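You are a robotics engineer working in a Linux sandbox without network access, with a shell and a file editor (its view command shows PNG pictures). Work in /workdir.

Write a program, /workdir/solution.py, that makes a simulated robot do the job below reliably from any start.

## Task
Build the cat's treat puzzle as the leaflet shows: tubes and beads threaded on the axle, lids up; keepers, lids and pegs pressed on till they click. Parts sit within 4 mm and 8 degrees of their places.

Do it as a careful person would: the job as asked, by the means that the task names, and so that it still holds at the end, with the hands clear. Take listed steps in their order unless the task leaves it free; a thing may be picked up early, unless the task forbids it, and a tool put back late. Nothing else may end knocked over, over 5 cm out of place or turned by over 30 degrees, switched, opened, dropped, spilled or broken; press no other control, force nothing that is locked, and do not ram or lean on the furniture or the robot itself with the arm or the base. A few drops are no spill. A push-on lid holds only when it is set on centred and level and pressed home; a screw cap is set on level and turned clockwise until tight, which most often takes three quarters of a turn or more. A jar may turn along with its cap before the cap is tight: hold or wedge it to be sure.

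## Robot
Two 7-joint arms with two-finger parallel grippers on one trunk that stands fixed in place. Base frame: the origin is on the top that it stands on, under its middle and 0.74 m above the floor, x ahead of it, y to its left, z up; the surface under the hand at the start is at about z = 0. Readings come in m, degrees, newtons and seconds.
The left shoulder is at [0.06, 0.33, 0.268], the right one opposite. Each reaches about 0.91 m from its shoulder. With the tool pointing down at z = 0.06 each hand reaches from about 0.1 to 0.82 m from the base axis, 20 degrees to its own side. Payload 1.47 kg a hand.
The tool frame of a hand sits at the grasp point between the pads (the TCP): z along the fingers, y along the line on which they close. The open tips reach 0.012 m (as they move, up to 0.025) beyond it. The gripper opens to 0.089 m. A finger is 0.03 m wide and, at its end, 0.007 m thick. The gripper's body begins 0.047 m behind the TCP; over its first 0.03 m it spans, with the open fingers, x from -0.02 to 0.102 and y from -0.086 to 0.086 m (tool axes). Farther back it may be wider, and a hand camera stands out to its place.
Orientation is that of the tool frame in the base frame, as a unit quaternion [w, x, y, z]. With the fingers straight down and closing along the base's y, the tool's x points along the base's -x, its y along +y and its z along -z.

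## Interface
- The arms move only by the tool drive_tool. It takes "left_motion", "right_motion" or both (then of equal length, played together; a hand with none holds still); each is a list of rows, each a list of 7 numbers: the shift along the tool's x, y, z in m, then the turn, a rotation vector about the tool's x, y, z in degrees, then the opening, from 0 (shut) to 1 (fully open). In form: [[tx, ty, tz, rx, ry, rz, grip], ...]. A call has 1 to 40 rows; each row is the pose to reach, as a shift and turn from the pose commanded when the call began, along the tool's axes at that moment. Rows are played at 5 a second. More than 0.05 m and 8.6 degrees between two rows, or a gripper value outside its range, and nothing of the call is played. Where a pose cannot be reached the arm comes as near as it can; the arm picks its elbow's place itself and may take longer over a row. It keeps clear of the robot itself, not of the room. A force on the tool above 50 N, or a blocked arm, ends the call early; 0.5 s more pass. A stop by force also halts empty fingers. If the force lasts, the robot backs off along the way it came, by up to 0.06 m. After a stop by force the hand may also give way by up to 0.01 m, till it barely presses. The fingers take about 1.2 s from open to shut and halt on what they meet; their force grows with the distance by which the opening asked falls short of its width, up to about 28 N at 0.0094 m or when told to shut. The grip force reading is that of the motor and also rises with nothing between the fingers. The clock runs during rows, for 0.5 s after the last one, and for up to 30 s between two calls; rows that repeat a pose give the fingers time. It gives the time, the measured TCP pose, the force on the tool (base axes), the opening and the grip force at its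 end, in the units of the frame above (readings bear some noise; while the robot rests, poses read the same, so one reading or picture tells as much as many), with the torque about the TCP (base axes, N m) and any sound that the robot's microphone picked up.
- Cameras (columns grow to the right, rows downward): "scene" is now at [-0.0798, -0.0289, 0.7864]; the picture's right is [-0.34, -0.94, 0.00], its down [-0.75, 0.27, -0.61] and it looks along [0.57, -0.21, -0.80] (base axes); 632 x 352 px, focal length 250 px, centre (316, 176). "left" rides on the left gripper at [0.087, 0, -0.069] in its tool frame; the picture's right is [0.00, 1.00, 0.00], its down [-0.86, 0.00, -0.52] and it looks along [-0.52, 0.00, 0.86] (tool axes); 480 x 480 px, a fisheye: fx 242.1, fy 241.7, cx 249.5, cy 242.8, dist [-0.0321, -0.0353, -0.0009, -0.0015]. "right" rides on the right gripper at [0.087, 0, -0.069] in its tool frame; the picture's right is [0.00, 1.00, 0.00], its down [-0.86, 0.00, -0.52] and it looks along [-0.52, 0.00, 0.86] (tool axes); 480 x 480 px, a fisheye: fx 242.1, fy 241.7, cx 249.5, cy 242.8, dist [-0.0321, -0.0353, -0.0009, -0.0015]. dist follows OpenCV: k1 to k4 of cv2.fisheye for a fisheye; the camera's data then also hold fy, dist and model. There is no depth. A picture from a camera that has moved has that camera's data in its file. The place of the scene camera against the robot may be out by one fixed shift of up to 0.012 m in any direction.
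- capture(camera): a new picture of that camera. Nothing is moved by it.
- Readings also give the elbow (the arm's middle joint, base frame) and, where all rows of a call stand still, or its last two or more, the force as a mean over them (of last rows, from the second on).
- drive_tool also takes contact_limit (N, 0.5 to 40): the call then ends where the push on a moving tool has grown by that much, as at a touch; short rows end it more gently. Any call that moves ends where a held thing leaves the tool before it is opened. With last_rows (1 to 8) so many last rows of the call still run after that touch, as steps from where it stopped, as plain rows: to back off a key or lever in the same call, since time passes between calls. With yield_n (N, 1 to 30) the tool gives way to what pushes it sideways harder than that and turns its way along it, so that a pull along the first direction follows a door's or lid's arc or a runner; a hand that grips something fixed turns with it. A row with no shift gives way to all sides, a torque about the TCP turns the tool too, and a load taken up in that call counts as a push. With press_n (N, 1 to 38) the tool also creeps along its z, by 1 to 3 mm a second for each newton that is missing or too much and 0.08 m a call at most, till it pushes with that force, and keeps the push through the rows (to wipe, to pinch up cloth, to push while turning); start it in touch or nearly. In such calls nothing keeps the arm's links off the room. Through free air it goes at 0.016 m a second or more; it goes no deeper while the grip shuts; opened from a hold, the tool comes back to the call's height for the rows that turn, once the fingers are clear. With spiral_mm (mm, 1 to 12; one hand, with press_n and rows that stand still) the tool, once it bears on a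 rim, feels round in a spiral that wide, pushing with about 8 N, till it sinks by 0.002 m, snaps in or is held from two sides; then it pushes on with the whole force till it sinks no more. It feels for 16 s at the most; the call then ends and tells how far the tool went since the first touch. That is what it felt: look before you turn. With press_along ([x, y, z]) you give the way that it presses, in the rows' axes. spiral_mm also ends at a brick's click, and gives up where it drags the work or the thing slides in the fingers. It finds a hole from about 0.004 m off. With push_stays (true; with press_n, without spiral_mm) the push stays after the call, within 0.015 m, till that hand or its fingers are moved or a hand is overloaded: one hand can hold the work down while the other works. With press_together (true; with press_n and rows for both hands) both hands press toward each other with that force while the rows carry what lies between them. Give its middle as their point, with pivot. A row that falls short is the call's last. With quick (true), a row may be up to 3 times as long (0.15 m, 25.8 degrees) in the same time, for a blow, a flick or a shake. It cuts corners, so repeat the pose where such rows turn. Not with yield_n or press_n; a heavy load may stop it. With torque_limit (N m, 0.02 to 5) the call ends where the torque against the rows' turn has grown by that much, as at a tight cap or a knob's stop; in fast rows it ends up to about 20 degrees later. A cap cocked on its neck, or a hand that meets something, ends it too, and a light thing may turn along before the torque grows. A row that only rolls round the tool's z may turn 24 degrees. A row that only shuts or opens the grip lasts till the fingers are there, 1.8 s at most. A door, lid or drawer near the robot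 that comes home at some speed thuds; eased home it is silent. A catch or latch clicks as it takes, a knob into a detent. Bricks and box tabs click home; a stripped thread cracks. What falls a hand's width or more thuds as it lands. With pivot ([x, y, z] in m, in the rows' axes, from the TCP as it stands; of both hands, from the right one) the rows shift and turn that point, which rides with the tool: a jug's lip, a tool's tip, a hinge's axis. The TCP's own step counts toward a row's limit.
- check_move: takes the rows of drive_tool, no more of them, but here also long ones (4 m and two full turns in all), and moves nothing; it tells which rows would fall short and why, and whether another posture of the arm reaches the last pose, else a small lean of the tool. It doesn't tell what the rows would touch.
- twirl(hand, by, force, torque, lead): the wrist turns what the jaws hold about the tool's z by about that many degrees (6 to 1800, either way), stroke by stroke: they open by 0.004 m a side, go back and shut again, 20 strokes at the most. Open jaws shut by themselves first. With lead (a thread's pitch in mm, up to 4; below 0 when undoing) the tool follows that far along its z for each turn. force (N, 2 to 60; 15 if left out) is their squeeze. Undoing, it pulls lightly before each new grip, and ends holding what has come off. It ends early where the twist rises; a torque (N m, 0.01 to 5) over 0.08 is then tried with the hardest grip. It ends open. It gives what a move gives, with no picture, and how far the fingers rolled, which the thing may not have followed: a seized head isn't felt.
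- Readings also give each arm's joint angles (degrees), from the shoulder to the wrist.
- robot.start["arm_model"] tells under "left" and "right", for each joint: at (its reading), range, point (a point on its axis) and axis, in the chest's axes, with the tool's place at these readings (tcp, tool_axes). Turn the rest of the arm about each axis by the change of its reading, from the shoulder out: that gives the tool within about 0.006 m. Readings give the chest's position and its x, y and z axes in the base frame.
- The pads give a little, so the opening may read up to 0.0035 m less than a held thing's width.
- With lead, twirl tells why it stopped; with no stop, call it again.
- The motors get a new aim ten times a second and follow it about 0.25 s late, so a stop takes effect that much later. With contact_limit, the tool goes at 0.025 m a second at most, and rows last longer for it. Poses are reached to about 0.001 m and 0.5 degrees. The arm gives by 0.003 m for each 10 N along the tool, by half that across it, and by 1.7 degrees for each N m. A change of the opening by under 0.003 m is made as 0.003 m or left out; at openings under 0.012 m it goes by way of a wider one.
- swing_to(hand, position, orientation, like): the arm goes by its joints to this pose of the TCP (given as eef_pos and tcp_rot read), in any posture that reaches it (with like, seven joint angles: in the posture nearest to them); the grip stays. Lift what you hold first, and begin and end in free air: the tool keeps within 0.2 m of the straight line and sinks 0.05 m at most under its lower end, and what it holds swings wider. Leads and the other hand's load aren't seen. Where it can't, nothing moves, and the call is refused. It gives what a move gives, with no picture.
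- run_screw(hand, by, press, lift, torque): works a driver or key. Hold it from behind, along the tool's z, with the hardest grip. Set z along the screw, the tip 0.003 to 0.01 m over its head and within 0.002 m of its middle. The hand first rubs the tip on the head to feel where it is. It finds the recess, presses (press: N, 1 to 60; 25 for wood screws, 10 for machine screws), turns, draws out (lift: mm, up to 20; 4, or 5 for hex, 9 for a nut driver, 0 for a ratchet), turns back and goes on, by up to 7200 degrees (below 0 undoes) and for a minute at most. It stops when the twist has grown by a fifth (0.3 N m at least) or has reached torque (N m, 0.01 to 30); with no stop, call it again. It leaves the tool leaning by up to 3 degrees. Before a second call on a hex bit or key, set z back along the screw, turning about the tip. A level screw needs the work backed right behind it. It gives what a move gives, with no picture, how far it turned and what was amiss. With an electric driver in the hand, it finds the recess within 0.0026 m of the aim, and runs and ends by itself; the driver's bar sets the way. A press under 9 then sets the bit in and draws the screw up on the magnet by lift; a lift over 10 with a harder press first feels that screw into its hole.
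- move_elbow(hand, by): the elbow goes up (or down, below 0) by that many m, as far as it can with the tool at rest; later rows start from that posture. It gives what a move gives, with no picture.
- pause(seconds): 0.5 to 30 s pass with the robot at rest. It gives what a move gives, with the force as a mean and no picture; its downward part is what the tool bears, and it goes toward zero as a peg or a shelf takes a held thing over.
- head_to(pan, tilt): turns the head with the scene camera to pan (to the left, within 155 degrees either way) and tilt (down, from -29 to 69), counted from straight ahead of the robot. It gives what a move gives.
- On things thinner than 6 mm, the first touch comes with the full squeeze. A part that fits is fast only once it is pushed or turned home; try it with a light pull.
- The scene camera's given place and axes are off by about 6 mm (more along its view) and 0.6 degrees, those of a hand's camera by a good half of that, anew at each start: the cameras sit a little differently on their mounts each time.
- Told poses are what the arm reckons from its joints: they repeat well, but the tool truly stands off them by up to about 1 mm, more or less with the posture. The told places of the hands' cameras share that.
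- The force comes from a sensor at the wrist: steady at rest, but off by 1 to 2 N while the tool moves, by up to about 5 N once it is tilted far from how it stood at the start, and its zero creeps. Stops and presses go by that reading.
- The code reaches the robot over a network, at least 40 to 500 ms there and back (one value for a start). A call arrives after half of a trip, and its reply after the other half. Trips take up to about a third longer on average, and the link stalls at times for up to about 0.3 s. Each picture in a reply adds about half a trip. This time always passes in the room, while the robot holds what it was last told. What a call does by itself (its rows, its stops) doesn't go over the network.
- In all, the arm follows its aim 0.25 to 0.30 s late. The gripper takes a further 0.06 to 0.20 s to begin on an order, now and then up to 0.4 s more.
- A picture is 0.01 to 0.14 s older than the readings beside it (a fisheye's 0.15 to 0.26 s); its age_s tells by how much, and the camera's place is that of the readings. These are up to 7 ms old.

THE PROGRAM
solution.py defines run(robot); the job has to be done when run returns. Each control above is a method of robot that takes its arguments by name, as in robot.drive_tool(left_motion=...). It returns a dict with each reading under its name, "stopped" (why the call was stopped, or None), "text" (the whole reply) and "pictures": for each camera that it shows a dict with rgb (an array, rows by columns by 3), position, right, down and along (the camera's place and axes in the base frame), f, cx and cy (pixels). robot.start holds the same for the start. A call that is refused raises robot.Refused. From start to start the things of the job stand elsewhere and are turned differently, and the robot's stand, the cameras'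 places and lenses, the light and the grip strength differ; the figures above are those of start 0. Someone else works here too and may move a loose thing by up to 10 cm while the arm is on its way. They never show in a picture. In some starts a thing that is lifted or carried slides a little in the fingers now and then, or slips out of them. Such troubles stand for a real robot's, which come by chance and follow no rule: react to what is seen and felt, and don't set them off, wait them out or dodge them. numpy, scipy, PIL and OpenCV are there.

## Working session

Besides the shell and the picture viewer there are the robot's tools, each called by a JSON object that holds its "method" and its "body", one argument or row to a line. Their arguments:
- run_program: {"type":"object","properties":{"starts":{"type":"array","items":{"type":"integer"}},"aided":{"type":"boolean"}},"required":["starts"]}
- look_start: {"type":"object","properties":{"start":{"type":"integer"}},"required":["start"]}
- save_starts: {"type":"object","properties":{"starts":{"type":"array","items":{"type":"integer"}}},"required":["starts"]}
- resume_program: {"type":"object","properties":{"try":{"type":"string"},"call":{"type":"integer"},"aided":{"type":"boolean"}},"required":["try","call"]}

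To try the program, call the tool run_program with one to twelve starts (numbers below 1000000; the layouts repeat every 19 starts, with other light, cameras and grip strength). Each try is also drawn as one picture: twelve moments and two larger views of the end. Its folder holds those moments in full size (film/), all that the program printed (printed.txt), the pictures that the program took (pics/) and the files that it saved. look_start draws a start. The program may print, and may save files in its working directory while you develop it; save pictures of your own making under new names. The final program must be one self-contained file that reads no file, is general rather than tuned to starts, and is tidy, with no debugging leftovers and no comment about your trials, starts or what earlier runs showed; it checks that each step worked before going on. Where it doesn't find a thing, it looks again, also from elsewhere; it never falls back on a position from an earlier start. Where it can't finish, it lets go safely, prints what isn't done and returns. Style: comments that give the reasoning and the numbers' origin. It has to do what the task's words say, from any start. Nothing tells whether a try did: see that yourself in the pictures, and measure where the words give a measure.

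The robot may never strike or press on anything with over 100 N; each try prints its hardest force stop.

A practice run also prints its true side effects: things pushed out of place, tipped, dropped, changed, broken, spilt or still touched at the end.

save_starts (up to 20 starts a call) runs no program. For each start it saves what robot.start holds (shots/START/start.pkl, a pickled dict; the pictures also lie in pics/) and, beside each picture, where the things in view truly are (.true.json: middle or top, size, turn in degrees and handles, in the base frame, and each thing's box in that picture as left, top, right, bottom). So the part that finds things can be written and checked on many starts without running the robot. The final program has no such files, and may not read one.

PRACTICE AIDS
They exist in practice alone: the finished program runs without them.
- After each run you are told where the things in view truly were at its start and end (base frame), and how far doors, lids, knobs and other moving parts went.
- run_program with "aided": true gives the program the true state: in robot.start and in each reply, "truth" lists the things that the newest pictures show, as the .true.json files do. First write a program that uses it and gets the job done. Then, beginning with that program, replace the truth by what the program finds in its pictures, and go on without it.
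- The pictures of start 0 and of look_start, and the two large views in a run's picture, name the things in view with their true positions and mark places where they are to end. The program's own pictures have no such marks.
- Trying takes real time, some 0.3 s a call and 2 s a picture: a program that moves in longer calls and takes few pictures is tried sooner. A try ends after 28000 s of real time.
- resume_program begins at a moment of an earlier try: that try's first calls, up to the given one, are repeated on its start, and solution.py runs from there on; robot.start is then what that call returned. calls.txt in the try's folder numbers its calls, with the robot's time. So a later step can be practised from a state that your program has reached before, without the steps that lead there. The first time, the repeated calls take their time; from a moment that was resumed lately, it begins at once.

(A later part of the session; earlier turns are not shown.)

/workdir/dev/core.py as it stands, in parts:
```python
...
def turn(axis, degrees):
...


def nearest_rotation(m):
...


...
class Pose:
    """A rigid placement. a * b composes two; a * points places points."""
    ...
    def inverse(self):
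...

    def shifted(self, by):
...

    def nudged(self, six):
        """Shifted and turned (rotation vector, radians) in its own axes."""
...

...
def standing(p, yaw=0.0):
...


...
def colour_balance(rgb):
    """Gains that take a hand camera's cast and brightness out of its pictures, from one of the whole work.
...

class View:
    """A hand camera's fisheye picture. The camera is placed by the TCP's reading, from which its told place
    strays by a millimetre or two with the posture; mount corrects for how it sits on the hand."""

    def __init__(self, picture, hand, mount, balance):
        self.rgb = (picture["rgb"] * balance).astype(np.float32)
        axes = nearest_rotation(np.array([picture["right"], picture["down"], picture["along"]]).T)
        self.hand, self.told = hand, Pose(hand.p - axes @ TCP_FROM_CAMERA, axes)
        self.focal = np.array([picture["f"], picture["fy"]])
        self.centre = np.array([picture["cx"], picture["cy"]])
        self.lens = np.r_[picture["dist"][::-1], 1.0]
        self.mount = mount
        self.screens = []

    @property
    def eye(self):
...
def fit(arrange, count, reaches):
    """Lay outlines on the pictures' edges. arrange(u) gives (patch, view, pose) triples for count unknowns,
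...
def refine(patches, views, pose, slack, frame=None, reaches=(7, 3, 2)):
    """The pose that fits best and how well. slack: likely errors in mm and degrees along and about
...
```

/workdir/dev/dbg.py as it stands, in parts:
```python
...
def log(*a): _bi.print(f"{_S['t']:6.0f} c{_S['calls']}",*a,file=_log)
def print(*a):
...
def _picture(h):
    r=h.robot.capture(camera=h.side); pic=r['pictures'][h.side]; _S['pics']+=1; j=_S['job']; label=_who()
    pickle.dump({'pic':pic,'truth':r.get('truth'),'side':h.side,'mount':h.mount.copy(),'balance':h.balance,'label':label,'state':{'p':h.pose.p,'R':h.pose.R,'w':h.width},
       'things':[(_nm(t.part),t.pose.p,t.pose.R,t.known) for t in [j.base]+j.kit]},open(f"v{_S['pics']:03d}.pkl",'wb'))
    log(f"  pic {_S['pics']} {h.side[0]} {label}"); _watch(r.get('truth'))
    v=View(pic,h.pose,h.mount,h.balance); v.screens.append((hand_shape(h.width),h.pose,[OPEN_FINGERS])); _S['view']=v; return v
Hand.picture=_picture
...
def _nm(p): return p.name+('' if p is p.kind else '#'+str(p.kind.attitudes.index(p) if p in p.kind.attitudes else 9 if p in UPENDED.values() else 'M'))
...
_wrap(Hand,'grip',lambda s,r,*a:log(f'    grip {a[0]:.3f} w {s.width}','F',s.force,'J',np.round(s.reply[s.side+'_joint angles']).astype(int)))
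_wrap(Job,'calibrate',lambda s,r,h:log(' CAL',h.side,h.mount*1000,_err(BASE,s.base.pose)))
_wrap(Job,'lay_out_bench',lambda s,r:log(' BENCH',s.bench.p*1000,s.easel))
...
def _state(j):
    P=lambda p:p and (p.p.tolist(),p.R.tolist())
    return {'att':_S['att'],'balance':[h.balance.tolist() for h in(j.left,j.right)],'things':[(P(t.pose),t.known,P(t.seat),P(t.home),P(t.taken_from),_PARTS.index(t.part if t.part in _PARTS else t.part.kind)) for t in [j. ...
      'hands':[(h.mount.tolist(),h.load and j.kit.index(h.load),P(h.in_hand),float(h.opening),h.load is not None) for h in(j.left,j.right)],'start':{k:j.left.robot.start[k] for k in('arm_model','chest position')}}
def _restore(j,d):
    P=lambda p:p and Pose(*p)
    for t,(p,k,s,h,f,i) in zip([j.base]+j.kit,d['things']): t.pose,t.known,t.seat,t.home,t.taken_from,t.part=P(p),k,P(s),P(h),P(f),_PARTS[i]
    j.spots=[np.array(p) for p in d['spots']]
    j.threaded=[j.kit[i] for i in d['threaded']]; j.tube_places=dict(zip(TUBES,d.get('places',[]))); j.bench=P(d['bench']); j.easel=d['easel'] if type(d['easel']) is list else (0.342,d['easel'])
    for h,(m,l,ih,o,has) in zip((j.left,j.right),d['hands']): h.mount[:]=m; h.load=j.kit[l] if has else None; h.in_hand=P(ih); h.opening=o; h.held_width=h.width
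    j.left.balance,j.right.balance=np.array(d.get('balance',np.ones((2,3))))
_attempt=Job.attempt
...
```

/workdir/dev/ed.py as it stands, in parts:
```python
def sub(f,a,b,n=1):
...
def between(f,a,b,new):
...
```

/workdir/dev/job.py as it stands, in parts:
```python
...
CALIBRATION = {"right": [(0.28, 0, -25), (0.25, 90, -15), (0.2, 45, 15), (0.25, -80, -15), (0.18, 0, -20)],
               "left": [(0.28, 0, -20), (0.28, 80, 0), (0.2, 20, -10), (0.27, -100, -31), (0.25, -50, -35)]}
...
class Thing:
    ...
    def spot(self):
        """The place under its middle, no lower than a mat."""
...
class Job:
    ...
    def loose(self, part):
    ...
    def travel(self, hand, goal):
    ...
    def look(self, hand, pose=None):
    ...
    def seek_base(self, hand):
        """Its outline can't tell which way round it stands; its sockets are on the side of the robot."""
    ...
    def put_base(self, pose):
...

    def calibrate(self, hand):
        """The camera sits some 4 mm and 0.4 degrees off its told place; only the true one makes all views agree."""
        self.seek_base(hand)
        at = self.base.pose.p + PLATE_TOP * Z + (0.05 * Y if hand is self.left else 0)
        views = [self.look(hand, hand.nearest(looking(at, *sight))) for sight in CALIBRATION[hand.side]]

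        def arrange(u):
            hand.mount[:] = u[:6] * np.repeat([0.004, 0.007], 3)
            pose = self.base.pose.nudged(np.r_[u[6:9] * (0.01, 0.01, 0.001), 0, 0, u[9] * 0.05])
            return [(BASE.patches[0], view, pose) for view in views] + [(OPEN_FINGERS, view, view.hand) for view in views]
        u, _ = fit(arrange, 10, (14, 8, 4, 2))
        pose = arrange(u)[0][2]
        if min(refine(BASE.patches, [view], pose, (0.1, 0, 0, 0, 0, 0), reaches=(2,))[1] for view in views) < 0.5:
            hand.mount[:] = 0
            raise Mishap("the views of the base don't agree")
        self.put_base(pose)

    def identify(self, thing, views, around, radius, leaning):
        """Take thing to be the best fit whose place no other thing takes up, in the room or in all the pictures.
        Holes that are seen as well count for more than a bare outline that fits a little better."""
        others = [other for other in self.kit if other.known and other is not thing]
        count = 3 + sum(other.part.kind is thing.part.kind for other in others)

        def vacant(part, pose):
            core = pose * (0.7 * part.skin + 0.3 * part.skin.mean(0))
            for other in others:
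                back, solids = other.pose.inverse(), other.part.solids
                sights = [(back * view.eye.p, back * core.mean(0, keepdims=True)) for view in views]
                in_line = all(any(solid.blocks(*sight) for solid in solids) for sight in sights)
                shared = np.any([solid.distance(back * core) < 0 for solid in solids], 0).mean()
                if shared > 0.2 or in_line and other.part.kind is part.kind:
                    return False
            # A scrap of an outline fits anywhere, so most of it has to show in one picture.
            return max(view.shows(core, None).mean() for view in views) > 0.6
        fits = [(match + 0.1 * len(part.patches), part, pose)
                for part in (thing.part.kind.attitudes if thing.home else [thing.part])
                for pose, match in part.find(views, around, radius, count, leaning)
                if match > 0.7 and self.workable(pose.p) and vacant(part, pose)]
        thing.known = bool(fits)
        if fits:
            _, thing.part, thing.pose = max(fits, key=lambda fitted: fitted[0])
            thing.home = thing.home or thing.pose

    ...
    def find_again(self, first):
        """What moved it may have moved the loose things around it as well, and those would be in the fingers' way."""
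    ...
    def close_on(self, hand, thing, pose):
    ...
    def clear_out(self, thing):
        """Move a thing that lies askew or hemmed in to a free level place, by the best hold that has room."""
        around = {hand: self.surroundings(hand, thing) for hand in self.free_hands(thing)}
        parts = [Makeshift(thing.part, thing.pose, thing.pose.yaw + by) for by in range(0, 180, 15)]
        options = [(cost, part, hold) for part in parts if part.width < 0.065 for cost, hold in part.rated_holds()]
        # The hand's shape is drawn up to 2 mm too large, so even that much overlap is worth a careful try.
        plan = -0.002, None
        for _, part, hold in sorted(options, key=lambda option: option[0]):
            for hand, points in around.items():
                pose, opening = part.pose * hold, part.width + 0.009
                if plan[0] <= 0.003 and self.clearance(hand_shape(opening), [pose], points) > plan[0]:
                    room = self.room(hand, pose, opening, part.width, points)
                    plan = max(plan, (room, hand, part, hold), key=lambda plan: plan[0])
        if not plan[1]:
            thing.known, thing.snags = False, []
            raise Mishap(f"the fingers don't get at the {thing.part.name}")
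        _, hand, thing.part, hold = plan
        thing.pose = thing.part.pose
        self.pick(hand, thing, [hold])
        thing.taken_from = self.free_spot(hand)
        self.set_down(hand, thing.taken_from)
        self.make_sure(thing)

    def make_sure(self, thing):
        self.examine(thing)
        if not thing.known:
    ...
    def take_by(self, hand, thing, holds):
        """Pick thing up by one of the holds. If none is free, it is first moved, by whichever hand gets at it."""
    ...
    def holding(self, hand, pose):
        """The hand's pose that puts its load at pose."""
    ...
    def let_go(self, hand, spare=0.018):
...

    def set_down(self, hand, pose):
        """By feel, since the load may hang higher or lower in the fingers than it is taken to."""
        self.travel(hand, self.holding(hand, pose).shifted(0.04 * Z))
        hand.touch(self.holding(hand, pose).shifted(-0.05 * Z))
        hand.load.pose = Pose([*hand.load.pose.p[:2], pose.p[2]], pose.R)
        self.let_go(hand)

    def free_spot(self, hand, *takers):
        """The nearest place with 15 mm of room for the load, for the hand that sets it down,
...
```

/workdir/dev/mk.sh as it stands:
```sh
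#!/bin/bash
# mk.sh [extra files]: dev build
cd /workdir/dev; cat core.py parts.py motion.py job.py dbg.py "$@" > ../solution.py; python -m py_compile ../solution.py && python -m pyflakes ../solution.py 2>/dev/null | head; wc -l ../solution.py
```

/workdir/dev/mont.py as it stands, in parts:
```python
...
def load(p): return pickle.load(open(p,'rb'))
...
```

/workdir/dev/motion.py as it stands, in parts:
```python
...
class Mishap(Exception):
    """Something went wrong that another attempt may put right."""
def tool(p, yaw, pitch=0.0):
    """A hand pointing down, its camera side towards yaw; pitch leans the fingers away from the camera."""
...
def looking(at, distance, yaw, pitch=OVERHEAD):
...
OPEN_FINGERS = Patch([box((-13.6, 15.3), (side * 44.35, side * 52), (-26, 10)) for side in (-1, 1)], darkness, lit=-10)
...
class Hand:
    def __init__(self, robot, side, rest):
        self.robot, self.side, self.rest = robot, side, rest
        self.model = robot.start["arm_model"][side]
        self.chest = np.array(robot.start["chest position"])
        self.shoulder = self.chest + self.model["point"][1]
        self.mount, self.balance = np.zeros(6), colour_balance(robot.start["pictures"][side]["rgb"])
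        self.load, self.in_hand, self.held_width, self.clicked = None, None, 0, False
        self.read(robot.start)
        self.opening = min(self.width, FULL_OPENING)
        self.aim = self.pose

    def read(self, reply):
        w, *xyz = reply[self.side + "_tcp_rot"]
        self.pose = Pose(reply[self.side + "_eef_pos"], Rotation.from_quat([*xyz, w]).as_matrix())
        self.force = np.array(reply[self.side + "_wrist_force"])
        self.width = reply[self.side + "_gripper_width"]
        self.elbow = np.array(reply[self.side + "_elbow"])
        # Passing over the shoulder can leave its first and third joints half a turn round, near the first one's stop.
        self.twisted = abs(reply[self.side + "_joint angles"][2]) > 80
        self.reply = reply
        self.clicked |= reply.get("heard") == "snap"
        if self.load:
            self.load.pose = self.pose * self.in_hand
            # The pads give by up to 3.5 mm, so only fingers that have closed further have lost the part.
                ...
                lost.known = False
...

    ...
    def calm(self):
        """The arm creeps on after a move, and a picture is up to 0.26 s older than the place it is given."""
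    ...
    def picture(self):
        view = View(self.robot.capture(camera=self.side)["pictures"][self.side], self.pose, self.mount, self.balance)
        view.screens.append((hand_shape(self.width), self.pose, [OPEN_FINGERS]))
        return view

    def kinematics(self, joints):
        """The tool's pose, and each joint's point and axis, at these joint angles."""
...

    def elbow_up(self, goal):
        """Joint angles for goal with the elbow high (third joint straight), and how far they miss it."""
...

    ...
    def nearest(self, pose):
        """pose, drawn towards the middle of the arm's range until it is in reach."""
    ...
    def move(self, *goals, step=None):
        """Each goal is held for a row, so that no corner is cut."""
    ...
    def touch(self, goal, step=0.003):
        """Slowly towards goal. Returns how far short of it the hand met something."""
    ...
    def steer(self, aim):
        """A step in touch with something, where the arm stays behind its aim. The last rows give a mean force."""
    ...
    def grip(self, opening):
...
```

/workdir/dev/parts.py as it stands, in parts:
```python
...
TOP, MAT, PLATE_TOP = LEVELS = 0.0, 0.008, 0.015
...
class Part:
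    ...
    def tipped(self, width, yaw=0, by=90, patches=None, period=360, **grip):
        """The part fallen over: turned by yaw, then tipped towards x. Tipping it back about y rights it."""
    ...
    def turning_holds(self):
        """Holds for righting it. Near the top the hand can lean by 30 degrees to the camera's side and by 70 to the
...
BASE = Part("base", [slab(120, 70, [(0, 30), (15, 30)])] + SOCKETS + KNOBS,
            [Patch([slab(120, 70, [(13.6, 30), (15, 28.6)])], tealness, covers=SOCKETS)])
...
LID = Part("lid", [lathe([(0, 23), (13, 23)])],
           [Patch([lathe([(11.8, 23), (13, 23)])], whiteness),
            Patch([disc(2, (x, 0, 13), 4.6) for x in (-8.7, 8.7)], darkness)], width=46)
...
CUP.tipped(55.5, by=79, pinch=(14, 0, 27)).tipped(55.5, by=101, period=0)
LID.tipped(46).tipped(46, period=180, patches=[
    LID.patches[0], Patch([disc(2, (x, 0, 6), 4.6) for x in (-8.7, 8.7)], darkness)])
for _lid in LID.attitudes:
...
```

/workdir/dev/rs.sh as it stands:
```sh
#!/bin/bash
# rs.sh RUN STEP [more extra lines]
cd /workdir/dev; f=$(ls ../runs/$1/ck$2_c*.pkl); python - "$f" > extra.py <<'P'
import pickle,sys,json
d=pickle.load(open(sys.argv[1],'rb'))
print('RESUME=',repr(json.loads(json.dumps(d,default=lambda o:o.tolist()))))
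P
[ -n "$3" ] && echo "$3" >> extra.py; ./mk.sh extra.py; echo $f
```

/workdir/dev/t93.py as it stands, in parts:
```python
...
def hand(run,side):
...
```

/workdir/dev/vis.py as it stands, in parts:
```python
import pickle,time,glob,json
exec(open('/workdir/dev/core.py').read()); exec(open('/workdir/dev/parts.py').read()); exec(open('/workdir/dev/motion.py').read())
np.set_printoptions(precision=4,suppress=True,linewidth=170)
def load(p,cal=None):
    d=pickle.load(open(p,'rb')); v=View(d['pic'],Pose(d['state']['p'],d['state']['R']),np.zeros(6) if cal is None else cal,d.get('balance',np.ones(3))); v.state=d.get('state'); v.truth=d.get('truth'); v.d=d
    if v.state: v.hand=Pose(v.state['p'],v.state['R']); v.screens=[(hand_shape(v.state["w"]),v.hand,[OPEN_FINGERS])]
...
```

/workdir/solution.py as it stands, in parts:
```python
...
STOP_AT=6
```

```bash
cd /workdir/dev && python - <<'E'
from ed import *
sub('core.py','''    """A hand camera's fisheye picture. The camera is placed by the TCP's reading, from which its told place
    strays by a millimetre or two with the posture; mount corrects for how it sits on the hand."""

    def __init__(self, picture, hand, mount, balance):
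        self.rgb = (picture["rgb"] * balance).astype(np.float32)
        axes = nearest_rotation(np.array([picture["right"], picture["down"], picture["along"]]).T)
''','''    """A hand camera's fisheye picture. The camera is placed by the hand's pose, from which its told place strays by
    a millimetre or two with the posture. correction puts its told axes right, mount how it sits on the hand."""

    def __init__(self, picture, hand, mount, balance, correction=np.eye(3)):
        self.rgb = (picture["rgb"] * balance).astype(np.float32)
        axes = correction @ nearest_rotation(np.array([picture["right"], picture["down"], picture["along"]]).T)
''')
sub('motion.py','''        self.mount, self.balance = np.zeros(6), colour_balance(robot.start["pictures"][side]["rgb"])
''','''        self.mount, self.zeros = np.zeros(6), np.zeros(7)
        self.balance = colour_balance(robot.start["pictures"][side]["rgb"])
''')
sub('motion.py','''        self.pose = Pose(reply[self.side + "_eef_pos"], Rotation.from_quat([*xyz, w]).as_matrix())
''','''        told = Pose(reply[self.side + "_eef_pos"], Rotation.from_quat([*xyz, w]).as_matrix())
        self.joints = np.array(reply[self.side + "_joint angles"])
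        self.pose = self.correction(self.joints) * told
''')
sub('motion.py','''abs(reply[self.side + "_joint angles"][2]) > 80''','''abs(self.joints[2]) > 80''')
sub('motion.py','''        view = View(self.robot.capture(camera=self.side)["pictures"][self.side], self.pose, self.mount, self.balance)
''','''        picture = self.robot.capture(camera=self.side)["pictures"][self.side]
        view = View(picture, self.pose, self.mount, self.balance, self.correction(self.joints).R)
''')
sub('motion.py','''    def elbow_up(self, goal):''','''    def correction(self, joints):
        """From the pose that the arm reckons at these joint angles to the true one, as its joints' zeros are off."""
        return self.kinematics(joints + self.zeros)[0] * self.kinematics(joints)[0].inverse()

    def elbow_up(self, goal):''')
between('job.py','''    def calibrate(self, hand):''','''    def identify(''','''    def calibrate(self, hand):
        """The camera sits some 4 mm and 0.4 degrees off its told place, and each joint's zero some 0.1 degrees.
        Only their true values make all views of the base agree; those of the first and last joint don't show."""
        self.seek_base(hand)
        at = self.base.pose.p + PLATE_TOP * Z + (0.05 * Y if hand is self.left else 0)
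        sights = [(self.look(hand, hand.nearest(looking(at, *sight))), hand.joints) for sight in CALIBRATION[hand.side]]

        def base(u):
            return self.base.pose.nudged(np.r_[u[:2] * 0.01, 0, 0, 0, u[2] * 0.05])

        def arrange(u):
            hand.mount[:], hand.zeros[1:6] = u[3:9] * np.repeat([0.004, 0.007], 3), u[9:] * 0.1
            return ([(BASE.patches[0], view, hand.correction(joints).inverse() * base(u)) for view, joints in sights]
                    + [(OPEN_FINGERS, view, view.hand) for view, _ in sights])
        u, _ = fit(arrange, 14, (14, 8, 4, 2))
        for patch, view, pose in arrange(u)[:len(sights)]:
            if refine([patch], [view], pose, (0.1, 0, 0, 0, 0, 0), reaches=(2,))[1] < 0.7:
                hand.mount[:] = hand.zeros[:] = 0
                raise Mishap("the views of the base don't agree")
        self.put_base(base(u))
        hand.read(hand.reply)

''')
sub('job.py','''            self.set_down(hand, thing.taken_from)
            if not thing.part.righted:
                self.make_sure(thing)
        raise Mishap(f"the {thing.part.name} doesn't stay on its foot")
''','''            if thing.part is EDGEWISE_LID:
                self.roll_over(hand, thing.taken_from)
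            else:
                self.set_down(hand, thing.taken_from)
            if not thing.part.righted:
                self.make_sure(thing)
        raise Mishap(f"the {thing.part.name} doesn't stay on its foot")

    def roll_over(self, hand, pose):
        """Left on its edge, a lid falls back on its heavy top. Pressed down and drawn along, it swivels in the fingers
        until it falls the other way."""
        lid, way = hand.load, -pose.R[:, 0]
        self.touch_down(hand, pose)
        hand.steer(hand.aim.shifted(-ROLL[0] * Z))
        hand.steer(hand.aim.shifted(ROLL[1] * way))
        self.let_go(hand)
        lid.part, lid.pose = LID, pose.shifted(0.03 * way)
''')
sub('job.py','''    def set_down(self, hand, pose):
        """By feel, since the load may hang higher or lower in the fingers than it is taken to."""
        self.travel(hand, self.holding(hand, pose).shifted(0.04 * Z))
        hand.touch(self.holding(hand, pose).shifted(-0.05 * Z))
''','''    def touch_down(self, hand, pose):
        """By feel, since the load may hang higher or lower in the fingers than it is taken to."""
        self.travel(hand, self.holding(hand, pose).shifted(0.04 * Z))
        hand.touch(self.holding(hand, pose).shifted(-0.05 * Z))

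    def set_down(self, hand, pose):
        self.touch_down(hand, pose)
''')
sub('parts.py','''LID.tipped(46).tipped(46, period=180, patches=[
''','''EDGEWISE_LID = LID.tipped(46)
EDGEWISE_LID.tipped(46, period=180, patches=[
''')
sub('dbg.py',"v=View(pic,h.pose,h.mount,h.balance);","v=View(pic,h.pose,h.mount,h.balance,h.correction(h.joints).R);")
sub('dbg.py',"'mount':h.mount.copy(),","'mount':h.mount.copy(),'corr':h.correction(h.joints).R,'joints':h.joints,'zeros':h.zeros.copy(),")
sub('dbg.py',"h.mount*1000,_err","h.mount*1000,'zeros/10',h.zeros[1:6]*10,_err")
sub('dbg.py',"return {'att':_S['att'],","return {'att':_S['att'],'zeros':[h.zeros.tolist() for h in(j.left,j.right)],")
sub('dbg.py',"    j.left.balance,j.right.balance=","    for h,z in zip((j.left,j.right),d.get('zeros',[])): h.zeros[:]=z; h.read(h.reply); h.aim=h.pose\n    j.left.balance,j.right.balance=")
sub('vis.py',"d.get('balance',np.ones(3)));","d.get('balance',np.ones(3)),d.get('corr',np.eye(3)));")
E
grep -n "def identify" job.py; cat ed.py; cat > x.py <<'E'
ROLL=[0.003,0.02]
def hook(j):
    lid=min(j.loose(LID),key=lambda t:t.pose.p[0]); res=[]
    for k,r in enumerate([(0.003,0.02)]*4+[(0.005,0.02)]*2+[(0.0015,0.02)]*2):
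        ROLL[:]=r
        def flip():
            j.find_again(lid); was=_nm(lid.part); hand=j.left
            if lid.askew: j.clear_out(lid)
            lid.part=part=LID.attitudes[2]; keep=part.patches
            if was=='lid': part.patches=LID.patches
            try: j.take_by(hand,lid,part.turning_holds())
            finally: part.patches=keep
            lid.part,hand.in_hand=part.righted,hand.in_hand*part.tip
            lid.taken_from=j.free_spot(hand); log('ROLL',was,r); j.roll_over(hand,lid.taken_from); j.make_sure(lid); res.append(f'{r} {was}>{_nm(lid.part)}')
        _attempt(j,flip)
    print(res)
HOOK_AT=STOP_AT=6
E
./mk.sh x.py
```

```text
244:    def identify(self, thing, views, around, radius, leaning):
def sub(f,a,b,n=1):
    s=open('/workdir/dev/'+f).read(); assert s.count(a)>=1,(f,a); open('/workdir/dev/'+f,'w').write(s.replace(a,b) if n==0 else s.replace(a,b,n))
def between(f,a,b,new):
    s=open('/workdir/dev/'+f).read(); i=s.index(a); j=s.index(b,i); open('/workdir/dev/'+f,'w').write(s[:i]+new+s[j:])
2133 ../solution.py
```

{"method": "run_program", "body": {
  "starts": [1007,1000],
  "aided": true
}}

```text
start 1007: the program ran to its end; ended at 3901 s after 1875 calls; force stops 0; side effects: none; picture: runs/068_start1007/film.png
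truly, at the start (base frame, m): cat puzzle base middle [0.542, -0.225, 0.021], turned 108.0 degrees; upright middle [0.454, -0.643, 0.072], turned 94.0 degrees; upright middle [0.534, -0.638, 0.072], turned -86.0 degrees; axle middle [0.548, 0.026, 0.023], turned 5.0 degrees; orange treat tube middle [0.541, 0.106, 0.052], turned 95.0 degrees; green treat tube middle [0.442, 0.097, 0.052], turned 95.0 degrees; purple treat tube middle [0.641, 0.115, 0.052], turned 95.0 degrees; spacer bead middle [0.644, -0.64, 0.018], turned 94.0 degrees; spacer bead middle [0.64, -0.581, 0.018], turned 94.0 degrees; paw cup middle [0.635, -0.491, 0.025], turned 94.0 degrees; axle keeper middle [0.45, -0.573, 0.016], turned 94.0 degrees; axle keeper middle [0.529, -0.568, 0.016], turned 94.0 degrees; tube lid middle [0.633, 0.204, 0.015], turned 95.0 degrees; tube lid middle [0.534, 0.196, 0.015], turned 95.0 degrees; tube lid middle [0.434, 0.187, 0.015], turned 95.0 degrees; maze peg middle [0.436, -0.519, 0.03], turned 94.0 degrees
truly, at the end (base frame, m): cat puzzle base middle [0.583, -0.181, 0.021], turned 107.0 degrees; upright middle [0.454, -0.643, 0.072], turned 94.0 degrees; upright middle [0.534, -0.638, 0.072], turned -86.0 degrees; axle middle [0.548, 0.026, 0.023], turned 5.0 degrees; orange treat tube middle [0.541, 0.106, 0.052], turned 95.0 degrees; green treat tube middle [0.442, 0.098, 0.052], turned 95.0 degrees; purple treat tube middle [0.641, 0.115, 0.052], turned 95.0 degrees; spacer bead middle [0.644, -0.64, 0.018], turned 94.0 degrees; spacer bead middle [0.64, -0.581, 0.018], turned 94.0 degrees; paw cup middle [0.635, -0.491, 0.025], turned 94.0 degrees; axle keeper middle [0.45, -0.573, 0.016], turned 94.0 degrees; axle keeper middle [0.529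, -0.568, 0.016], turned 94.0 degrees; tube lid middle [0.633, 0.204, 0.015], turned 95.0 degrees; tube lid middle [0.534, 0.196, 0.015], turned 95.0 degrees; tube lid middle [0.443, 0.181, 0.031], turned -31.0 degrees; maze peg middle [0.436, -0.519, 0.03], turned 94.0 degrees
it seemed to be, or out of reach
2550 flip: the lid is not where it seemed to be, or out of reach
2593 flip: the lid is not where it seemed to be, or out of reach
2670 flip: the lid is not where it seemed to be, or out of reach
2713 flip: the lid is not where it seemed to be, or out of reach
2759 flip: the lid is not where it seemed to be, or out of reach
2805 flip: the lid is not where it seemed to be, or out of reach
2851 flip: the lid is not where it seemed to be, or out of reach
2896 flip: the lid is not where it seemed to be, or out of reach
2942 flip: the lid is not where it seemed to be, or out of reach
3031 flip: the lid is not where it seemed to be, or out of reach
3073 flip: the lid is not where it seemed to be, or out of reach
3112 flip: the lid is not where it seemed to be, or out of reach
3154 flip: the lid is not where it seemed to be, or out of reach
3196 flip: the lid is not where it seemed to be, or out of reach
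3239 flip: the lid is not where it seemed to be, or out of reach
3281 flip: the lid is not where it seemed to be, or out of reach
3322 flip: the lid is not where it seemed to be, or out of reach
3363 flip: the lid is not where it seemed to be, or out of reach
3404 flip: the lid is not where it seemed to be, or out of reach
3445 flip: the lid is not where it seemed to be, or out of reach
3484 flip: the lid is not where it seemed to be, or out of reach
3523 flip: the lid is not where it seemed to be, or out of reach
3564 flip: the lid is not where it seemed to be, or out of reach
3604 flip: the lid is not where it seemed to be, or out of reach
3644 flip: the lid is not where it seemed to be, or out of reach
3686 flip: the lid is not where it seemed to be, or out of reach
3728 flip: the lid is not where it seemed to be, or out of reach
3771 flip: the lid is not where it seemed to be, or out of reach
3812 flip: the lid is not where it seemed to be, or out of reach
3854 flip: the lid is not where it seemed to be, or out of reach
3895 flip: the lid is not where it seemed to be, or out of reach
3895 ['(0.003, 0.02) lid#2>lid#1']
3901 Not done: first upright, second upright, purple tube, first bead, green tube, second bead, pushing the axle on, orange tube, centring the axle, letting go of the axle, hanging the axle, spacing the tubes, first keeper, second keeper, lid on the orange tube, lid on the green tube, lid on the purple tube, peg 1, peg 2, peg 3, peg 4, cup, finding all parts in their places at the end
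3901 end 1875 calls 445 pics

start 1000: the program ran to its end; ended at 2963 s after 1465 calls; force stops 1, the hardest at 50 N; side effects: none; picture: runs/068_start1000/film.png
truly, at the start (base frame, m): cat puzzle base middle [0.514, -0.214, 0.021], turned 113.0 degrees; upright middle [0.445, -0.635, 0.072], turned 90.0 degrees; upright middle [0.525, -0.635, 0.072], turned -90.0 degrees; axle middle [0.547, 0.025, 0.023], turned 2.0 degrees; orange treat tube middle [0.543, 0.105, 0.052], turned 92.0 degrees; green treat tube middle [0.443, 0.101, 0.052], turned 92.0 degrees; purple treat tube middle [0.643, 0.109, 0.052], turned 92.0 degrees; spacer bead middle [0.635, -0.645, 0.018], turned 90.0 degrees; spacer bead middle [0.635, -0.585, 0.018], turned 90.0 degrees; paw cup middle [0.635, -0.495, 0.025], turned 90.0 degrees; axle keeper middle [0.445, -0.565, 0.016], turned 90.0 degrees; axle keeper middle [0.525, -0.565, 0.016], turned 90.0 degrees; tube lid middle [0.639, 0.199, 0.015], turned 92.0 degrees; tube lid middle [0.539, 0.195, 0.015], turned 92.0 degrees; tube lid middle [0.44, 0.191, 0.015], turned 92.0 degrees; maze peg middle [0.435, -0.51, 0.03], turned 90.0 degrees
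truly, at the end (base frame, m): cat puzzle base middle [0.514, -0.214, 0.021], turned 113.0 degrees; upright middle [0.445, -0.635, 0.072], turned 90.0 degrees; upright middle [0.525, -0.635, 0.072], turned -90.0 degrees; axle middle [0.546, 0.026, 0.023], turned 2.0 degrees; orange treat tube middle [0.543, 0.106, 0.052], turned 92.0 degrees; green treat tube middle [0.443, 0.103, 0.052], turned 92.0 degrees; purple treat tube middle [0.643, 0.11, 0.052], turned 92.0 degrees; spacer bead middle [0.635, -0.645, 0.018], turned 90.0 degrees; spacer bead middle [0.635, -0.585, 0.018], turned 90.0 degrees; paw cup middle [0.635, -0.495, 0.025], turned 90.0 degrees; axle keeper middle [0.445, -0.565, 0.016], turned 90.0 degrees; axle keeper middle [0.525, -0.565, 0.016], turned 90.0 degrees; tube lid middle [0.639, 0.2, 0.015], turned 92.0 degrees; tube lid middle [0.539, 0.196, 0.015], turned 92.0 degrees; tube lid middle [0.44, 0.193, 0.031], turned -11.0 degrees; maze peg middle [0.435, -0.51, 0.03], turned 90.0 degrees
 be, or out of reach
1606 flip: the lid is not where it seemed to be, or out of reach
1649 flip: the lid is not where it seemed to be, or out of reach
1694 flip: the lid is not where it seemed to be, or out of reach
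1740 flip: the lid is not where it seemed to be, or out of reach
1783 flip: the lid is not where it seemed to be, or out of reach
1827 flip: the lid is not where it seemed to be, or out of reach
1871 flip: the lid is not where it seemed to be, or out of reach
1916 flip: the lid is not where it seemed to be, or out of reach
1960 flip: the lid is not where it seemed to be, or out of reach
2004 flip: the lid is not where it seemed to be, or out of reach
2049 flip: the lid is not where it seemed to be, or out of reach
2091 flip: the lid is not where it seemed to be, or out of reach
2134 flip: the lid is not where it seemed to be, or out of reach
2177 flip: the lid is not where it seemed to be, or out of reach
2248 flip: the lid didn't stay as it was set down
2335 flip: the lid is not where it seemed to be, or out of reach
2376 flip: the lid is not where it seemed to be, or out of reach
2418 flip: the lid is not where it seemed to be, or out of reach
2459 flip: the lid is not where it seemed to be, or out of reach
2501 flip: the lid is not where it seemed to be, or out of reach
2541 flip: the lid is not where it seemed to be, or out of reach
2582 flip: the lid is not where it seemed to be, or out of reach
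2622 flip: the lid is not where it seemed to be, or out of reach
2664 flip: the lid is not where it seemed to be, or out of reach
2705 flip: the lid is not where it seemed to be, or out of reach
2748 flip: the lid is not where it seemed to be, or out of reach
2789 flip: the lid is not where it seemed to be, or out of reach
2829 flip: the lid is not where it seemed to be, or out of reach
2871 flip: the lid is not where it seemed to be, or out of reach
2913 flip: the lid is not where it seemed to be, or out of reach
2955 flip: the lid is not where it seemed to be, or out of reach
2955 ['(0.003, 0.02) lid>lid#2', '(0.003, 0.02) lid#2>lid#1']
2962 Not done: first upright, second upright, purple tube, first bead, green tube, second bead, pushing the axle on, orange tube, centring the axle, letting go of the axle, hanging the axle, spacing the tubes, first keeper, second keeper, lid on the orange tube, lid on the green tube, lid on the purple tube, peg 1, peg 2, peg 3, peg 4, cup, finding all parts in their places at the end
2962 end 1465 calls 335 pics
```

```bash
cd /workdir/dev; ./lg 068_start1007 0 400 'CAL|ROLL|steer|touch|truth tube lid|!!|identified|pick left|spot' 48 150; echo; ./lg 068_start1000 0 300 'CAL|ROLL|steer|truth tube lid|!!|STOP' 26 150
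```

```text
c28 !! set_out: the views of the base don't agree
c55 CAL right [-1. 2. 1.2 2. 1.1 -1.9] zeros/10 [-1. 0.2 -0.4 -1.8 -0.4] vs truth [-0.3 0.3 -0.5 0.1]
c87 CAL left [-1.3 1.9 -2. 0.3 7.1 1.3] zeros/10 [0.6 -0.1 -0.3 -0.2 -0.7] vs truth [-1. -0. -0.5 0.3]
c96 pick left lid#2 w 46 room 29.5 heading 92 lean 30 tips z 9.5 snags 0 [-0.1 3.1 29.1]
c103 touch close_on<pick<take_by< short 0.1 [433.7 189.3 37.2] F [-0.4 -0.3 -0.8]
c104 spot left lid#1 [434.3 187.4 8. ] -80 heading -80 for
c104 ROLL lid (0.003, 0.02)
c108 STOP row 16 (left hand): touch muc None drive<touch<touch_down<roll_over<flip<hook
c108 touch touch_down<roll_over<f short 49.6 [430.5 209.2 34.1] F [-0.4 0.2 0.1]
c109 steer [430.5 209.2 33.9] lag [0. 0. -2.8] F [-2.9 0.3 7.3] M [-1.4 -0.2 0.1] FL [-2.9 0.3 7.3]
c110 steer [427.9 227.5 33.8] lag [-0.9 1.4 -2.7] F [0. -3.5 6.4] M [-1.8 -0.5 -0.1] FL [0. -3.5 6.4]
c116 truth tube lid [0.426, 0.238, 0.012] yaw 99.0 tilt 165
c120 identified False [429.1 216.9 8. ] -80 tilt 0
c120 !! flip: the lid didn't stay as it was set down
c127 identified lid#2 [426.5 236.7 8.8] 98 tilt 16
c135 identified lid#2 [426.5 236.6 7.4] 99 tilt 14
c135 pick left lid#M w 46 room 5.2 heading -81 lean 20 tips z 3.5 snags 406 [-1.2 7.8 28.4]
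c142 touch close_on<pick<clear_ou short 0.6 [425.7 245. 30.9] F [-0.6 0. -0.3]
c143 spot left lid#M [434.3 187.4 8. ] 120 heading -60 for
c145 STOP row 15 (left hand): touch muc None drive<touch<touch_down<set_down<clear_out<flip<hook
c145 touch touch_down<set_down<cl short 51.8 [430.7 193.8 38.6] F [-0.8 -0.5 0.2]
c151 truth tube lid [0.436, 0.186, 0.015] yaw 121.0 tilt 180
c155 identified lid#2 [436.3 185.8 8. ] 121 tilt 0
c155 pick left lid#2 w 46 room 21.6 heading 121 lean 30 tips z 9.5 snags 687 [-1.6 2.6 29.1]
c163 touch close_on<pick<take_by< short -0.1 [434.7 187.4 36.9] F [-0.3 -0.3 -0.6]
c164 spot left lid#1 [434.3 187.4 8. ] -80 heading -80 for
c164 ROLL lid#2 (0.003, 0.02)
c168 STOP row 15 (left hand): touch muc None drive<touch<touch_down<roll_over<flip<hook
c168 touch touch_down<roll_over<f short 49.7 [430.5 209.6 33.6] F [-0.9 0.3 0.4]
c169 steer [430.6 209.6 33.5] lag [-0.1 0. -2.9] F [-2.9 0.9 9.7] M [-1.1 -0.1 0. ] FL [-2.9 0.9 9.7]
c170 steer [426.9 226.4 33.6] lag [0.1 2.9 -3. ] F [-0.1 -4.4 8.5] M [-2.2 -0.7 0.2] FL [-0.1 -4.4 8.5]
c177 truth tube lid [0.429, 0.205, 0.031] yaw -170.0 tilt 90
c181 identified lid#1 [429.1 204.9 8. ] 99 tilt 0
c181 pick left lid#2 w 46 room 39.2 heading 99 lean 30 tips z 9.5 snags 594 [-0.5 3. 29.1]
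c186 !! flip: the lid is not where it seemed to be, or out of reach
c194 identified lid#1 [429.4 204.9 8. ] 100 tilt 0
c202 identified False [429.4 204.9 8. ] 100 tilt 0
c208 identified lid#1 [429.4 204.6 8. ] -81 tilt 0
c216 identified False [429.4 204.6 8. ] -81 tilt 0
c222 identified lid#1 [429.3 204.4 8. ] -80 tilt 0
c230 identified lid#1 [429.3 204.9 8. ] -81 tilt 0
c230 pick left lid#2 w 46 room 39.0 heading 99 lean 30 tips z 9.5 snags 1197 [-0.5 3. 29.1]
c235 !! flip: the lid is not where it seemed to be, or out of reach
c244 identified lid#1 [429.4 204.7 8. ] -80 tilt 0
c252 identified lid#1 [429.2 204.9 8. ] -81 tilt 0
c252 pick left lid#2 w 46 room 39.0 heading 99 lean 30 tips z 9.5 snags 1795 [-0.5 3. 29.1]
c257 !! flip: the lid is not where it seemed to be, or out of reach
c265 identified lid#1 [429.4 204.9 8. ] -80 tilt 0
... 25 more

c28 CAL right [-0.7 3.7 -2.4 -6.3 5.2 -0.9] zeros/10 [2. 0. 1.3 -0.6 -0. ] vs truth [-1.4 0.3 -0.5 -0.4]
c72 CAL left [-2.5 1.1 -6.4 0.8 -0.9 -5.2] zeros/10 [0.1 0.4 -0.5 -0.1 -0.1] vs truth [-1. -0.5 -0.5 -0.3]
c89 ROLL lid (0.003, 0.02)
c93 STOP row 16 (left hand): touch muc None drive<touch<touch_down<roll_over<flip<hook
c94 steer [436.1 213.5 34. ] lag [0.3 0.1 -2.8] F [-0.8 -0.7 7.6] M [-0.6 -0.3 0.2] FL [-0.8 -0.7 7.6]
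c95 steer [432.7 229.4 33.5] lag [0.3 3.9 -2.3] F [-0.4 -5.9 7.8] M [-1.7 -1.1 0.4] FL [-0.4 -5.9 7.8]
c102 truth tube lid [0.433, 0.229, 0.015] yaw 99.0 tilt 180
c114 ROLL lid#2 (0.003, 0.02)
c118 STOP row 15 (left hand): touch muc None drive<touch<touch_down<roll_over<flip<hook
c119 steer [436.3 214.1 34.2] lag [0.1 -0. -2.9] F [-2.3 0. 9.2] M [-0.1 0. 0.2] FL [-2.3 0. 9.2]
c120 steer [433.6 231.1 34. ] lag [-0.7 2.7 -2.7] F [0.2 -4.8 8.8] M [-0.6 -0.3 0.3] FL [0.2 -4.8 8.8]
c128 truth tube lid [0.443, 0.179, 0.015] yaw -78.0 tilt 180
c132 !! flip: the lid didn't stay as it was set down
c155 ROLL lid#2 (0.003, 0.02)
c160 STOP row 15 (left hand): touch muc None drive<touch<touch_down<roll_over<flip<hook
c161 steer [435.4 213.5 33.4] lag [-0. 0.2 -2.8] F [-2. -0.4 9.8] M [-0.1 0.1 0.2] FL [-2. -0.4 9.8]
c162 steer [432.8 230.2 33.6] lag [-0.9 3.2 -3. ] F [-0.3 -4.7 8.6] M [-1.4 -0.4 0.3] FL [-0.3 -4.7 8.6]
c170 truth tube lid [0.436, 0.209, 0.031] yaw 10.0 tilt 90
c179 !! flip: the lid is not where it seemed to be, or out of reach
c200 !! flip: the lid is not where it seemed to be, or out of reach
c221 !! flip: the lid is not where it seemed to be, or out of reach
c243 !! flip: the lid is not where it seemed to be, or out of reach
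c264 !! flip: the lid is not where it seemed to be, or out of reach
c285 !! flip: the lid is not where it seemed to be, or out of reach
```

```bash
cd /workdir/dev && python - <<'E'
import pickle,glob
for p in sorted(glob.glob('/workdir/runs/068_start1007/v*.pkl'))[:8]:
    d=pickle.load(open(p,'rb')); print([t['centre'][:2] for t in d['truth'] if 'base' in t['name']],end=' ')
E
cat > hk.py <<'E'
ROLL=[0.003,0.02]
def hook(j):
    import time; t0=time.time()
    lid=min(j.loose(LID),key=lambda t:t.pose.p[0]); res=[]; hand=j.left; spot=standing((lid.home.p[0],lid.home.p[1]-0.008,MAT),-80)
    def see():
        hand.calm(); hand.picture(); t=min([t for t in _S['truth'] if t['name']=='tube lid'],key=lambda t:np.linalg.norm(np.array(t['centre'])-spot.p)); return t.get('tilt',0),np.array(t['centre'])
    def quarter(c,bias,press=0,drag=0):
        lid.part=part=LID.attitudes[2]; lid.pose=standing((*c[:2],MAT),100); q=lid.pose*part.turning_holds()[0]; hand.opening=0.064
        j.travel(hand,q.shifted(0.045*Z)); j.close_on(hand,lid,q)
        lid.part,hand.in_hand=part.righted,hand.in_hand*part.tip
        j.touch_down(hand,spot*Pose(R=turn(Y,bias)))
        if press: hand.steer(hand.aim.shifted(-press*Z)); hand.steer(hand.aim.shifted(-drag*spot.R[:,0])); hand.steer(hand.pose)
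        j.let_go(hand); return see()
    tilt,c=0,lid.pose.p; todo=list(TRIALS)
    while todo and _S['calls']<CAP and time.time()-t0<900:
      try:
        if tilt<30: tilt,c=quarter(c,-10)
        elif tilt<150:
            hand.grip(0); q=tool((*c[:2],MAT+0.04+0.024),-80); j.travel(hand,q.shifted(-0.028*spot.R[:,0]+0.03*Z)); hand.move(q.shifted(-0.028*spot.R[:,0]),q.shifted(-0.01*spot.R[:,0]),q.shifted(-0.01*spot.R[:,0]+0.05*Z),step=0.01); hand.grip(0.07); tilt,c=see()
        else: t=todo.pop(0); tilt,c=quarter(c,*t); res.append(f'{t}:{tilt}'); log('RESULT',t,tilt,c)
      except Mishap as e: log('!!',e); hand.load=None; hand.grip(0.07); hand.move(hand.pose.shifted(0.05*Z)); tilt,c=see()
    print(*res)
HOOK_AT=STOP_AT=6; CAP=420
TRIALS=[(0,),(2,),(4,),(-2,),(-10,0.005,0.02),(-10,0.008,0.02),(2,),(4,),(6,),(0,),(-10,0.003,0.02),(2,)]
E
./rs.sh 068_start1000 05 "$(cat hk.py)"
```

```text
[[0.542, -0.225]] [[0.542, -0.225]] [[0.542, -0.225]] [[0.542, -0.225]] [[0.542, -0.225]] [[0.583, -0.181]] [[0.583, -0.181]] [[0.583, -0.181]] 2141 ../solution.py
../runs/068_start1000/ck05_c78.pkl
```

{"method": "resume_program", "body": {
  "try": "068_start1000",
  "call": 78,
  "aided": true
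}}

```text
start 1000: the program ran to its end; ended at 747 s after 276 calls; force stops 0; side effects: none; picture: runs/069_start1000/film.png
truly, at the start (base frame, m): cat puzzle base middle [0.514, -0.214, 0.021], turned 113.0 degrees; upright middle [0.445, -0.635, 0.072], turned 90.0 degrees; upright middle [0.525, -0.635, 0.072], turned -90.0 degrees; axle middle [0.547, 0.025, 0.023], turned 2.0 degrees; orange treat tube middle [0.543, 0.105, 0.052], turned 92.0 degrees; green treat tube middle [0.443, 0.101, 0.052], turned 92.0 degrees; purple treat tube middle [0.643, 0.109, 0.052], turned 92.0 degrees; spacer bead middle [0.635, -0.645, 0.018], turned 90.0 degrees; spacer bead middle [0.635, -0.585, 0.018], turned 90.0 degrees; paw cup middle [0.635, -0.495, 0.025], turned 90.0 degrees; axle keeper middle [0.445, -0.565, 0.016], turned 90.0 degrees; axle keeper middle [0.525, -0.565, 0.016], turned 90.0 degrees; tube lid middle [0.639, 0.199, 0.015], turned 92.0 degrees; tube lid middle [0.539, 0.195, 0.015], turned 92.0 degrees; tube lid middle [0.44, 0.191, 0.015], turned 92.0 degrees; maze peg middle [0.435, -0.51, 0.03], turned 90.0 degrees
truly, at the end (base frame, m): cat puzzle base middle [0.514, -0.214, 0.021], turned 113.0 degrees; upright middle [0.445, -0.635, 0.072], turned 90.0 degrees; upright middle [0.525, -0.635, 0.072], turned -90.0 degrees; axle middle [0.519, 0.045, 0.023], turned -4.0 degrees; orange treat tube middle [0.526, 0.124, 0.052], turned 85.0 degrees; green treat tube middle [0.456, 0.087, 0.038], turned 7.0 degrees; purple treat tube middle [0.626, 0.116, 0.052], turned 85.0 degrees; spacer bead middle [0.635, -0.645, 0.018], turned 90.0 degrees; spacer bead middle [0.635, -0.585, 0.018], turned 90.0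 degrees; paw cup middle [0.635, -0.495, 0.025], turned 90.0 degrees; axle keeper middle [0.445, -0.565, 0.016], turned 90.0 degrees; axle keeper middle [0.525, -0.565, 0.016], turned 90.0 degrees; tube lid middle [0.634, 0.205, 0.015], turned 85.0 degrees; tube lid middle [0.534, 0.214, 0.015], turned 85.0 degrees; tube lid middle [0.444, 0.185, 0.031], turned -171.0 degrees; maze peg middle [0.435, -0.51, 0.03], turned 90.0 degrees
738 (0,):90 (2,):180 (4,):90 (-2,):90 (-10, 0.005, 0.02):180 (-10, 0.008, 0.02):180 (2,):180 (4,):180 (6,):180 (0,):90 (-10, 0.003, 0.02):0 (2,):90
746 Not done: first upright, second upright, purple tube, first bead, green tube, second bead, pushing the axle on, orange tube, centring the axle, letting go of the axle, hanging the axle, spacing the tubes, first keeper, second keeper, lid on the orange tube, lid on the green tube, lid on the purple tube, peg 1, peg 2, peg 3, peg 4, cup, finding all parts in their places at the end
746 end 276 calls 320 pics
```

```bash
cd /workdir/dev; ./lg 069_start1000 0 300 'RESULT|steer|truth|!!|touch touch' 70 112 | sed 's/touch touch_down<quarter<hoo/td/; s/ M \[.*//' | grep -v 'truth tube lid \[0.4'
```

```text
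c3 truth cat puzzle base [0.514, -0.214, 0.021] yaw 113.0 tilt 0
c3 truth upright [0.445, -0.635, 0.072] yaw 90.0 tilt 0
c3 truth upright [0.525, -0.635, 0.072] yaw -90.0 tilt 0
c3 truth axle [0.547, 0.025, 0.023] yaw 2.0 tilt 0
c3 truth orange treat tube [0.543, 0.105, 0.052] yaw 92.0 tilt 0
c3 truth green treat tube [0.443, 0.101, 0.052] yaw 92.0 tilt 0
c3 truth purple treat tube [0.643, 0.109, 0.052] yaw 92.0 tilt 0
c3 truth spacer bead [0.635, -0.645, 0.018] yaw 90.0 tilt 0
c3 truth spacer bead [0.635, -0.585, 0.018] yaw 90.0 tilt 0
c3 truth paw cup [0.635, -0.495, 0.025] yaw 90.0 tilt 0
c3 truth axle keeper [0.445, -0.565, 0.016] yaw 90.0 tilt 0
c3 truth axle keeper [0.525, -0.565, 0.016] yaw 90.0 tilt 0
c3 truth tube lid [0.639, 0.199, 0.015] yaw 92.0 tilt 0
c3 truth tube lid [0.539, 0.195, 0.015] yaw 92.0 tilt 0
c3 truth maze peg [0.435, -0.51, 0.03] yaw 90.0 tilt 0
c14 td short 52.0 [436. 208.2 32.3] F [-0.3 -1.1 0.9]
c29 td short 50.8 [435.9 205.1 34.9] F [0.1 -0.7 0.7]
c33 RESULT (0,) 90 [0.4 0.2 0. ]
c51 td short 50.7 [435.9 203.9 35.7] F [0.2 -0.9 0.9]
c55 RESULT (2,) 180 [0.4 0.2 0. ]
c66 td short 52.0 [436.2 204.5 37.5] F [-0.2 -0.9 0.1]
c70 RESULT (4,) 90 [0.4 0.2 0. ]
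c90 td short 50.8 [436. 206.2 34.5] F [-0.2 -0.5 0.6]
c94 RESULT (-2,) 90 [0.4 0.2 0. ]
c115 td short 51.4 [435.6 209.2 31.3] F [-0.2 -1. 0.4]
c116 steer [436.1 209. 30.7] lag [-0.5 0.2 -4.4] F [-2.8 0. 13.1]
c117 steer [432.8 228. 30. ] lag [-0.7 1. -3.7] F [0.1 -2.5 11.1]
c118 steer [432.2 228.2 30.4] lag [0.6 -0.2 -0.4] F [-0.2 -1.4 0.1]
c122 truth axle [0.534, 0.034, 0.023] yaw -1.0 tilt 0
c122 truth orange treat tube [0.535, 0.114, 0.052] yaw 89.0 tilt 0
c122 truth green treat tube [0.435, 0.116, 0.052] yaw 89.0 tilt 0
c122 truth purple treat tube [0.635, 0.112, 0.052] yaw 89.0 tilt 0
c122 truth tube lid [0.637, 0.202, 0.015] yaw 89.0 tilt 0
c122 truth tube lid [0.537, 0.204, 0.015] yaw 89.0 tilt 0
c122 RESULT (-10, 0.005, 0.02) 180 [0.4 0.2 0. ]
c133 td short 51.8 [434.7 209.4 31.8] F [0. -0.5 0.8]
c134 steer [436.2 207.4 30. ] lag [-1.5 2. -6.2] F [-2.4 -1.8 19.9]
c135 steer [433.1 226.1 30. ] lag [-1.9 3. -6.2] F [0.2 -4.2 17. ]
c136 steer [433. 226.2 30.2] lag [0.1 -0.1 -0.2] F [-0.4 -1.1 1.2]
c140 truth axle [0.52, 0.045, 0.023] yaw -5.0 tilt 0
c140 truth orange treat tube [0.526, 0.124, 0.052] yaw 85.0 tilt 0
c140 truth green treat tube [0.427, 0.133, 0.052] yaw 85.0 tilt 0
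c140 truth purple treat tube [0.626, 0.116, 0.052] yaw 85.0 tilt 0
c140 truth tube lid [0.634, 0.205, 0.015] yaw 85.0 tilt 0
c140 truth tube lid [0.534, 0.214, 0.015] yaw 85.0 tilt 0
c140 RESULT (-10, 0.008, 0.02) 180 [0.4 0.2 0. ]
c151 td short 51.2 [436.1 205.5 36.7] F [-0.2 -0.3 -0.1]
c155 truth green treat tube [0.442, 0.095, 0.037] yaw 29.0 tilt 76
c155 RESULT (2,) 180 [0.4 0.2 0. ]
c167 td short 51.8 [436.3 202.7 37.8] F [0.1 -1.2 0.1]
c171 truth axle [0.52, 0.045, 0.023] yaw -5.0 tilt 3
c171 truth green treat tube [0.443, 0.091, 0.038] yaw 28.0 tilt 75
c171 RESULT (4,) 180 [0.4 0.2 0. ]
c184 td short 52.2 [436.8 203. 38.1] F [-0.1 -1.2 -0.4]
c188 truth green treat tube [0.448, 0.089, 0.038] yaw 19.0 tilt 75
c188 RESULT (6,) 180 [0.4 0.2 0. ]
c200 td short 51.0 [435.2 205.4 34.5] F [-0.2 -0.9 0.8]
c204 RESULT (0,) 90 [0.4 0.2 0. ]
... 15 more
```

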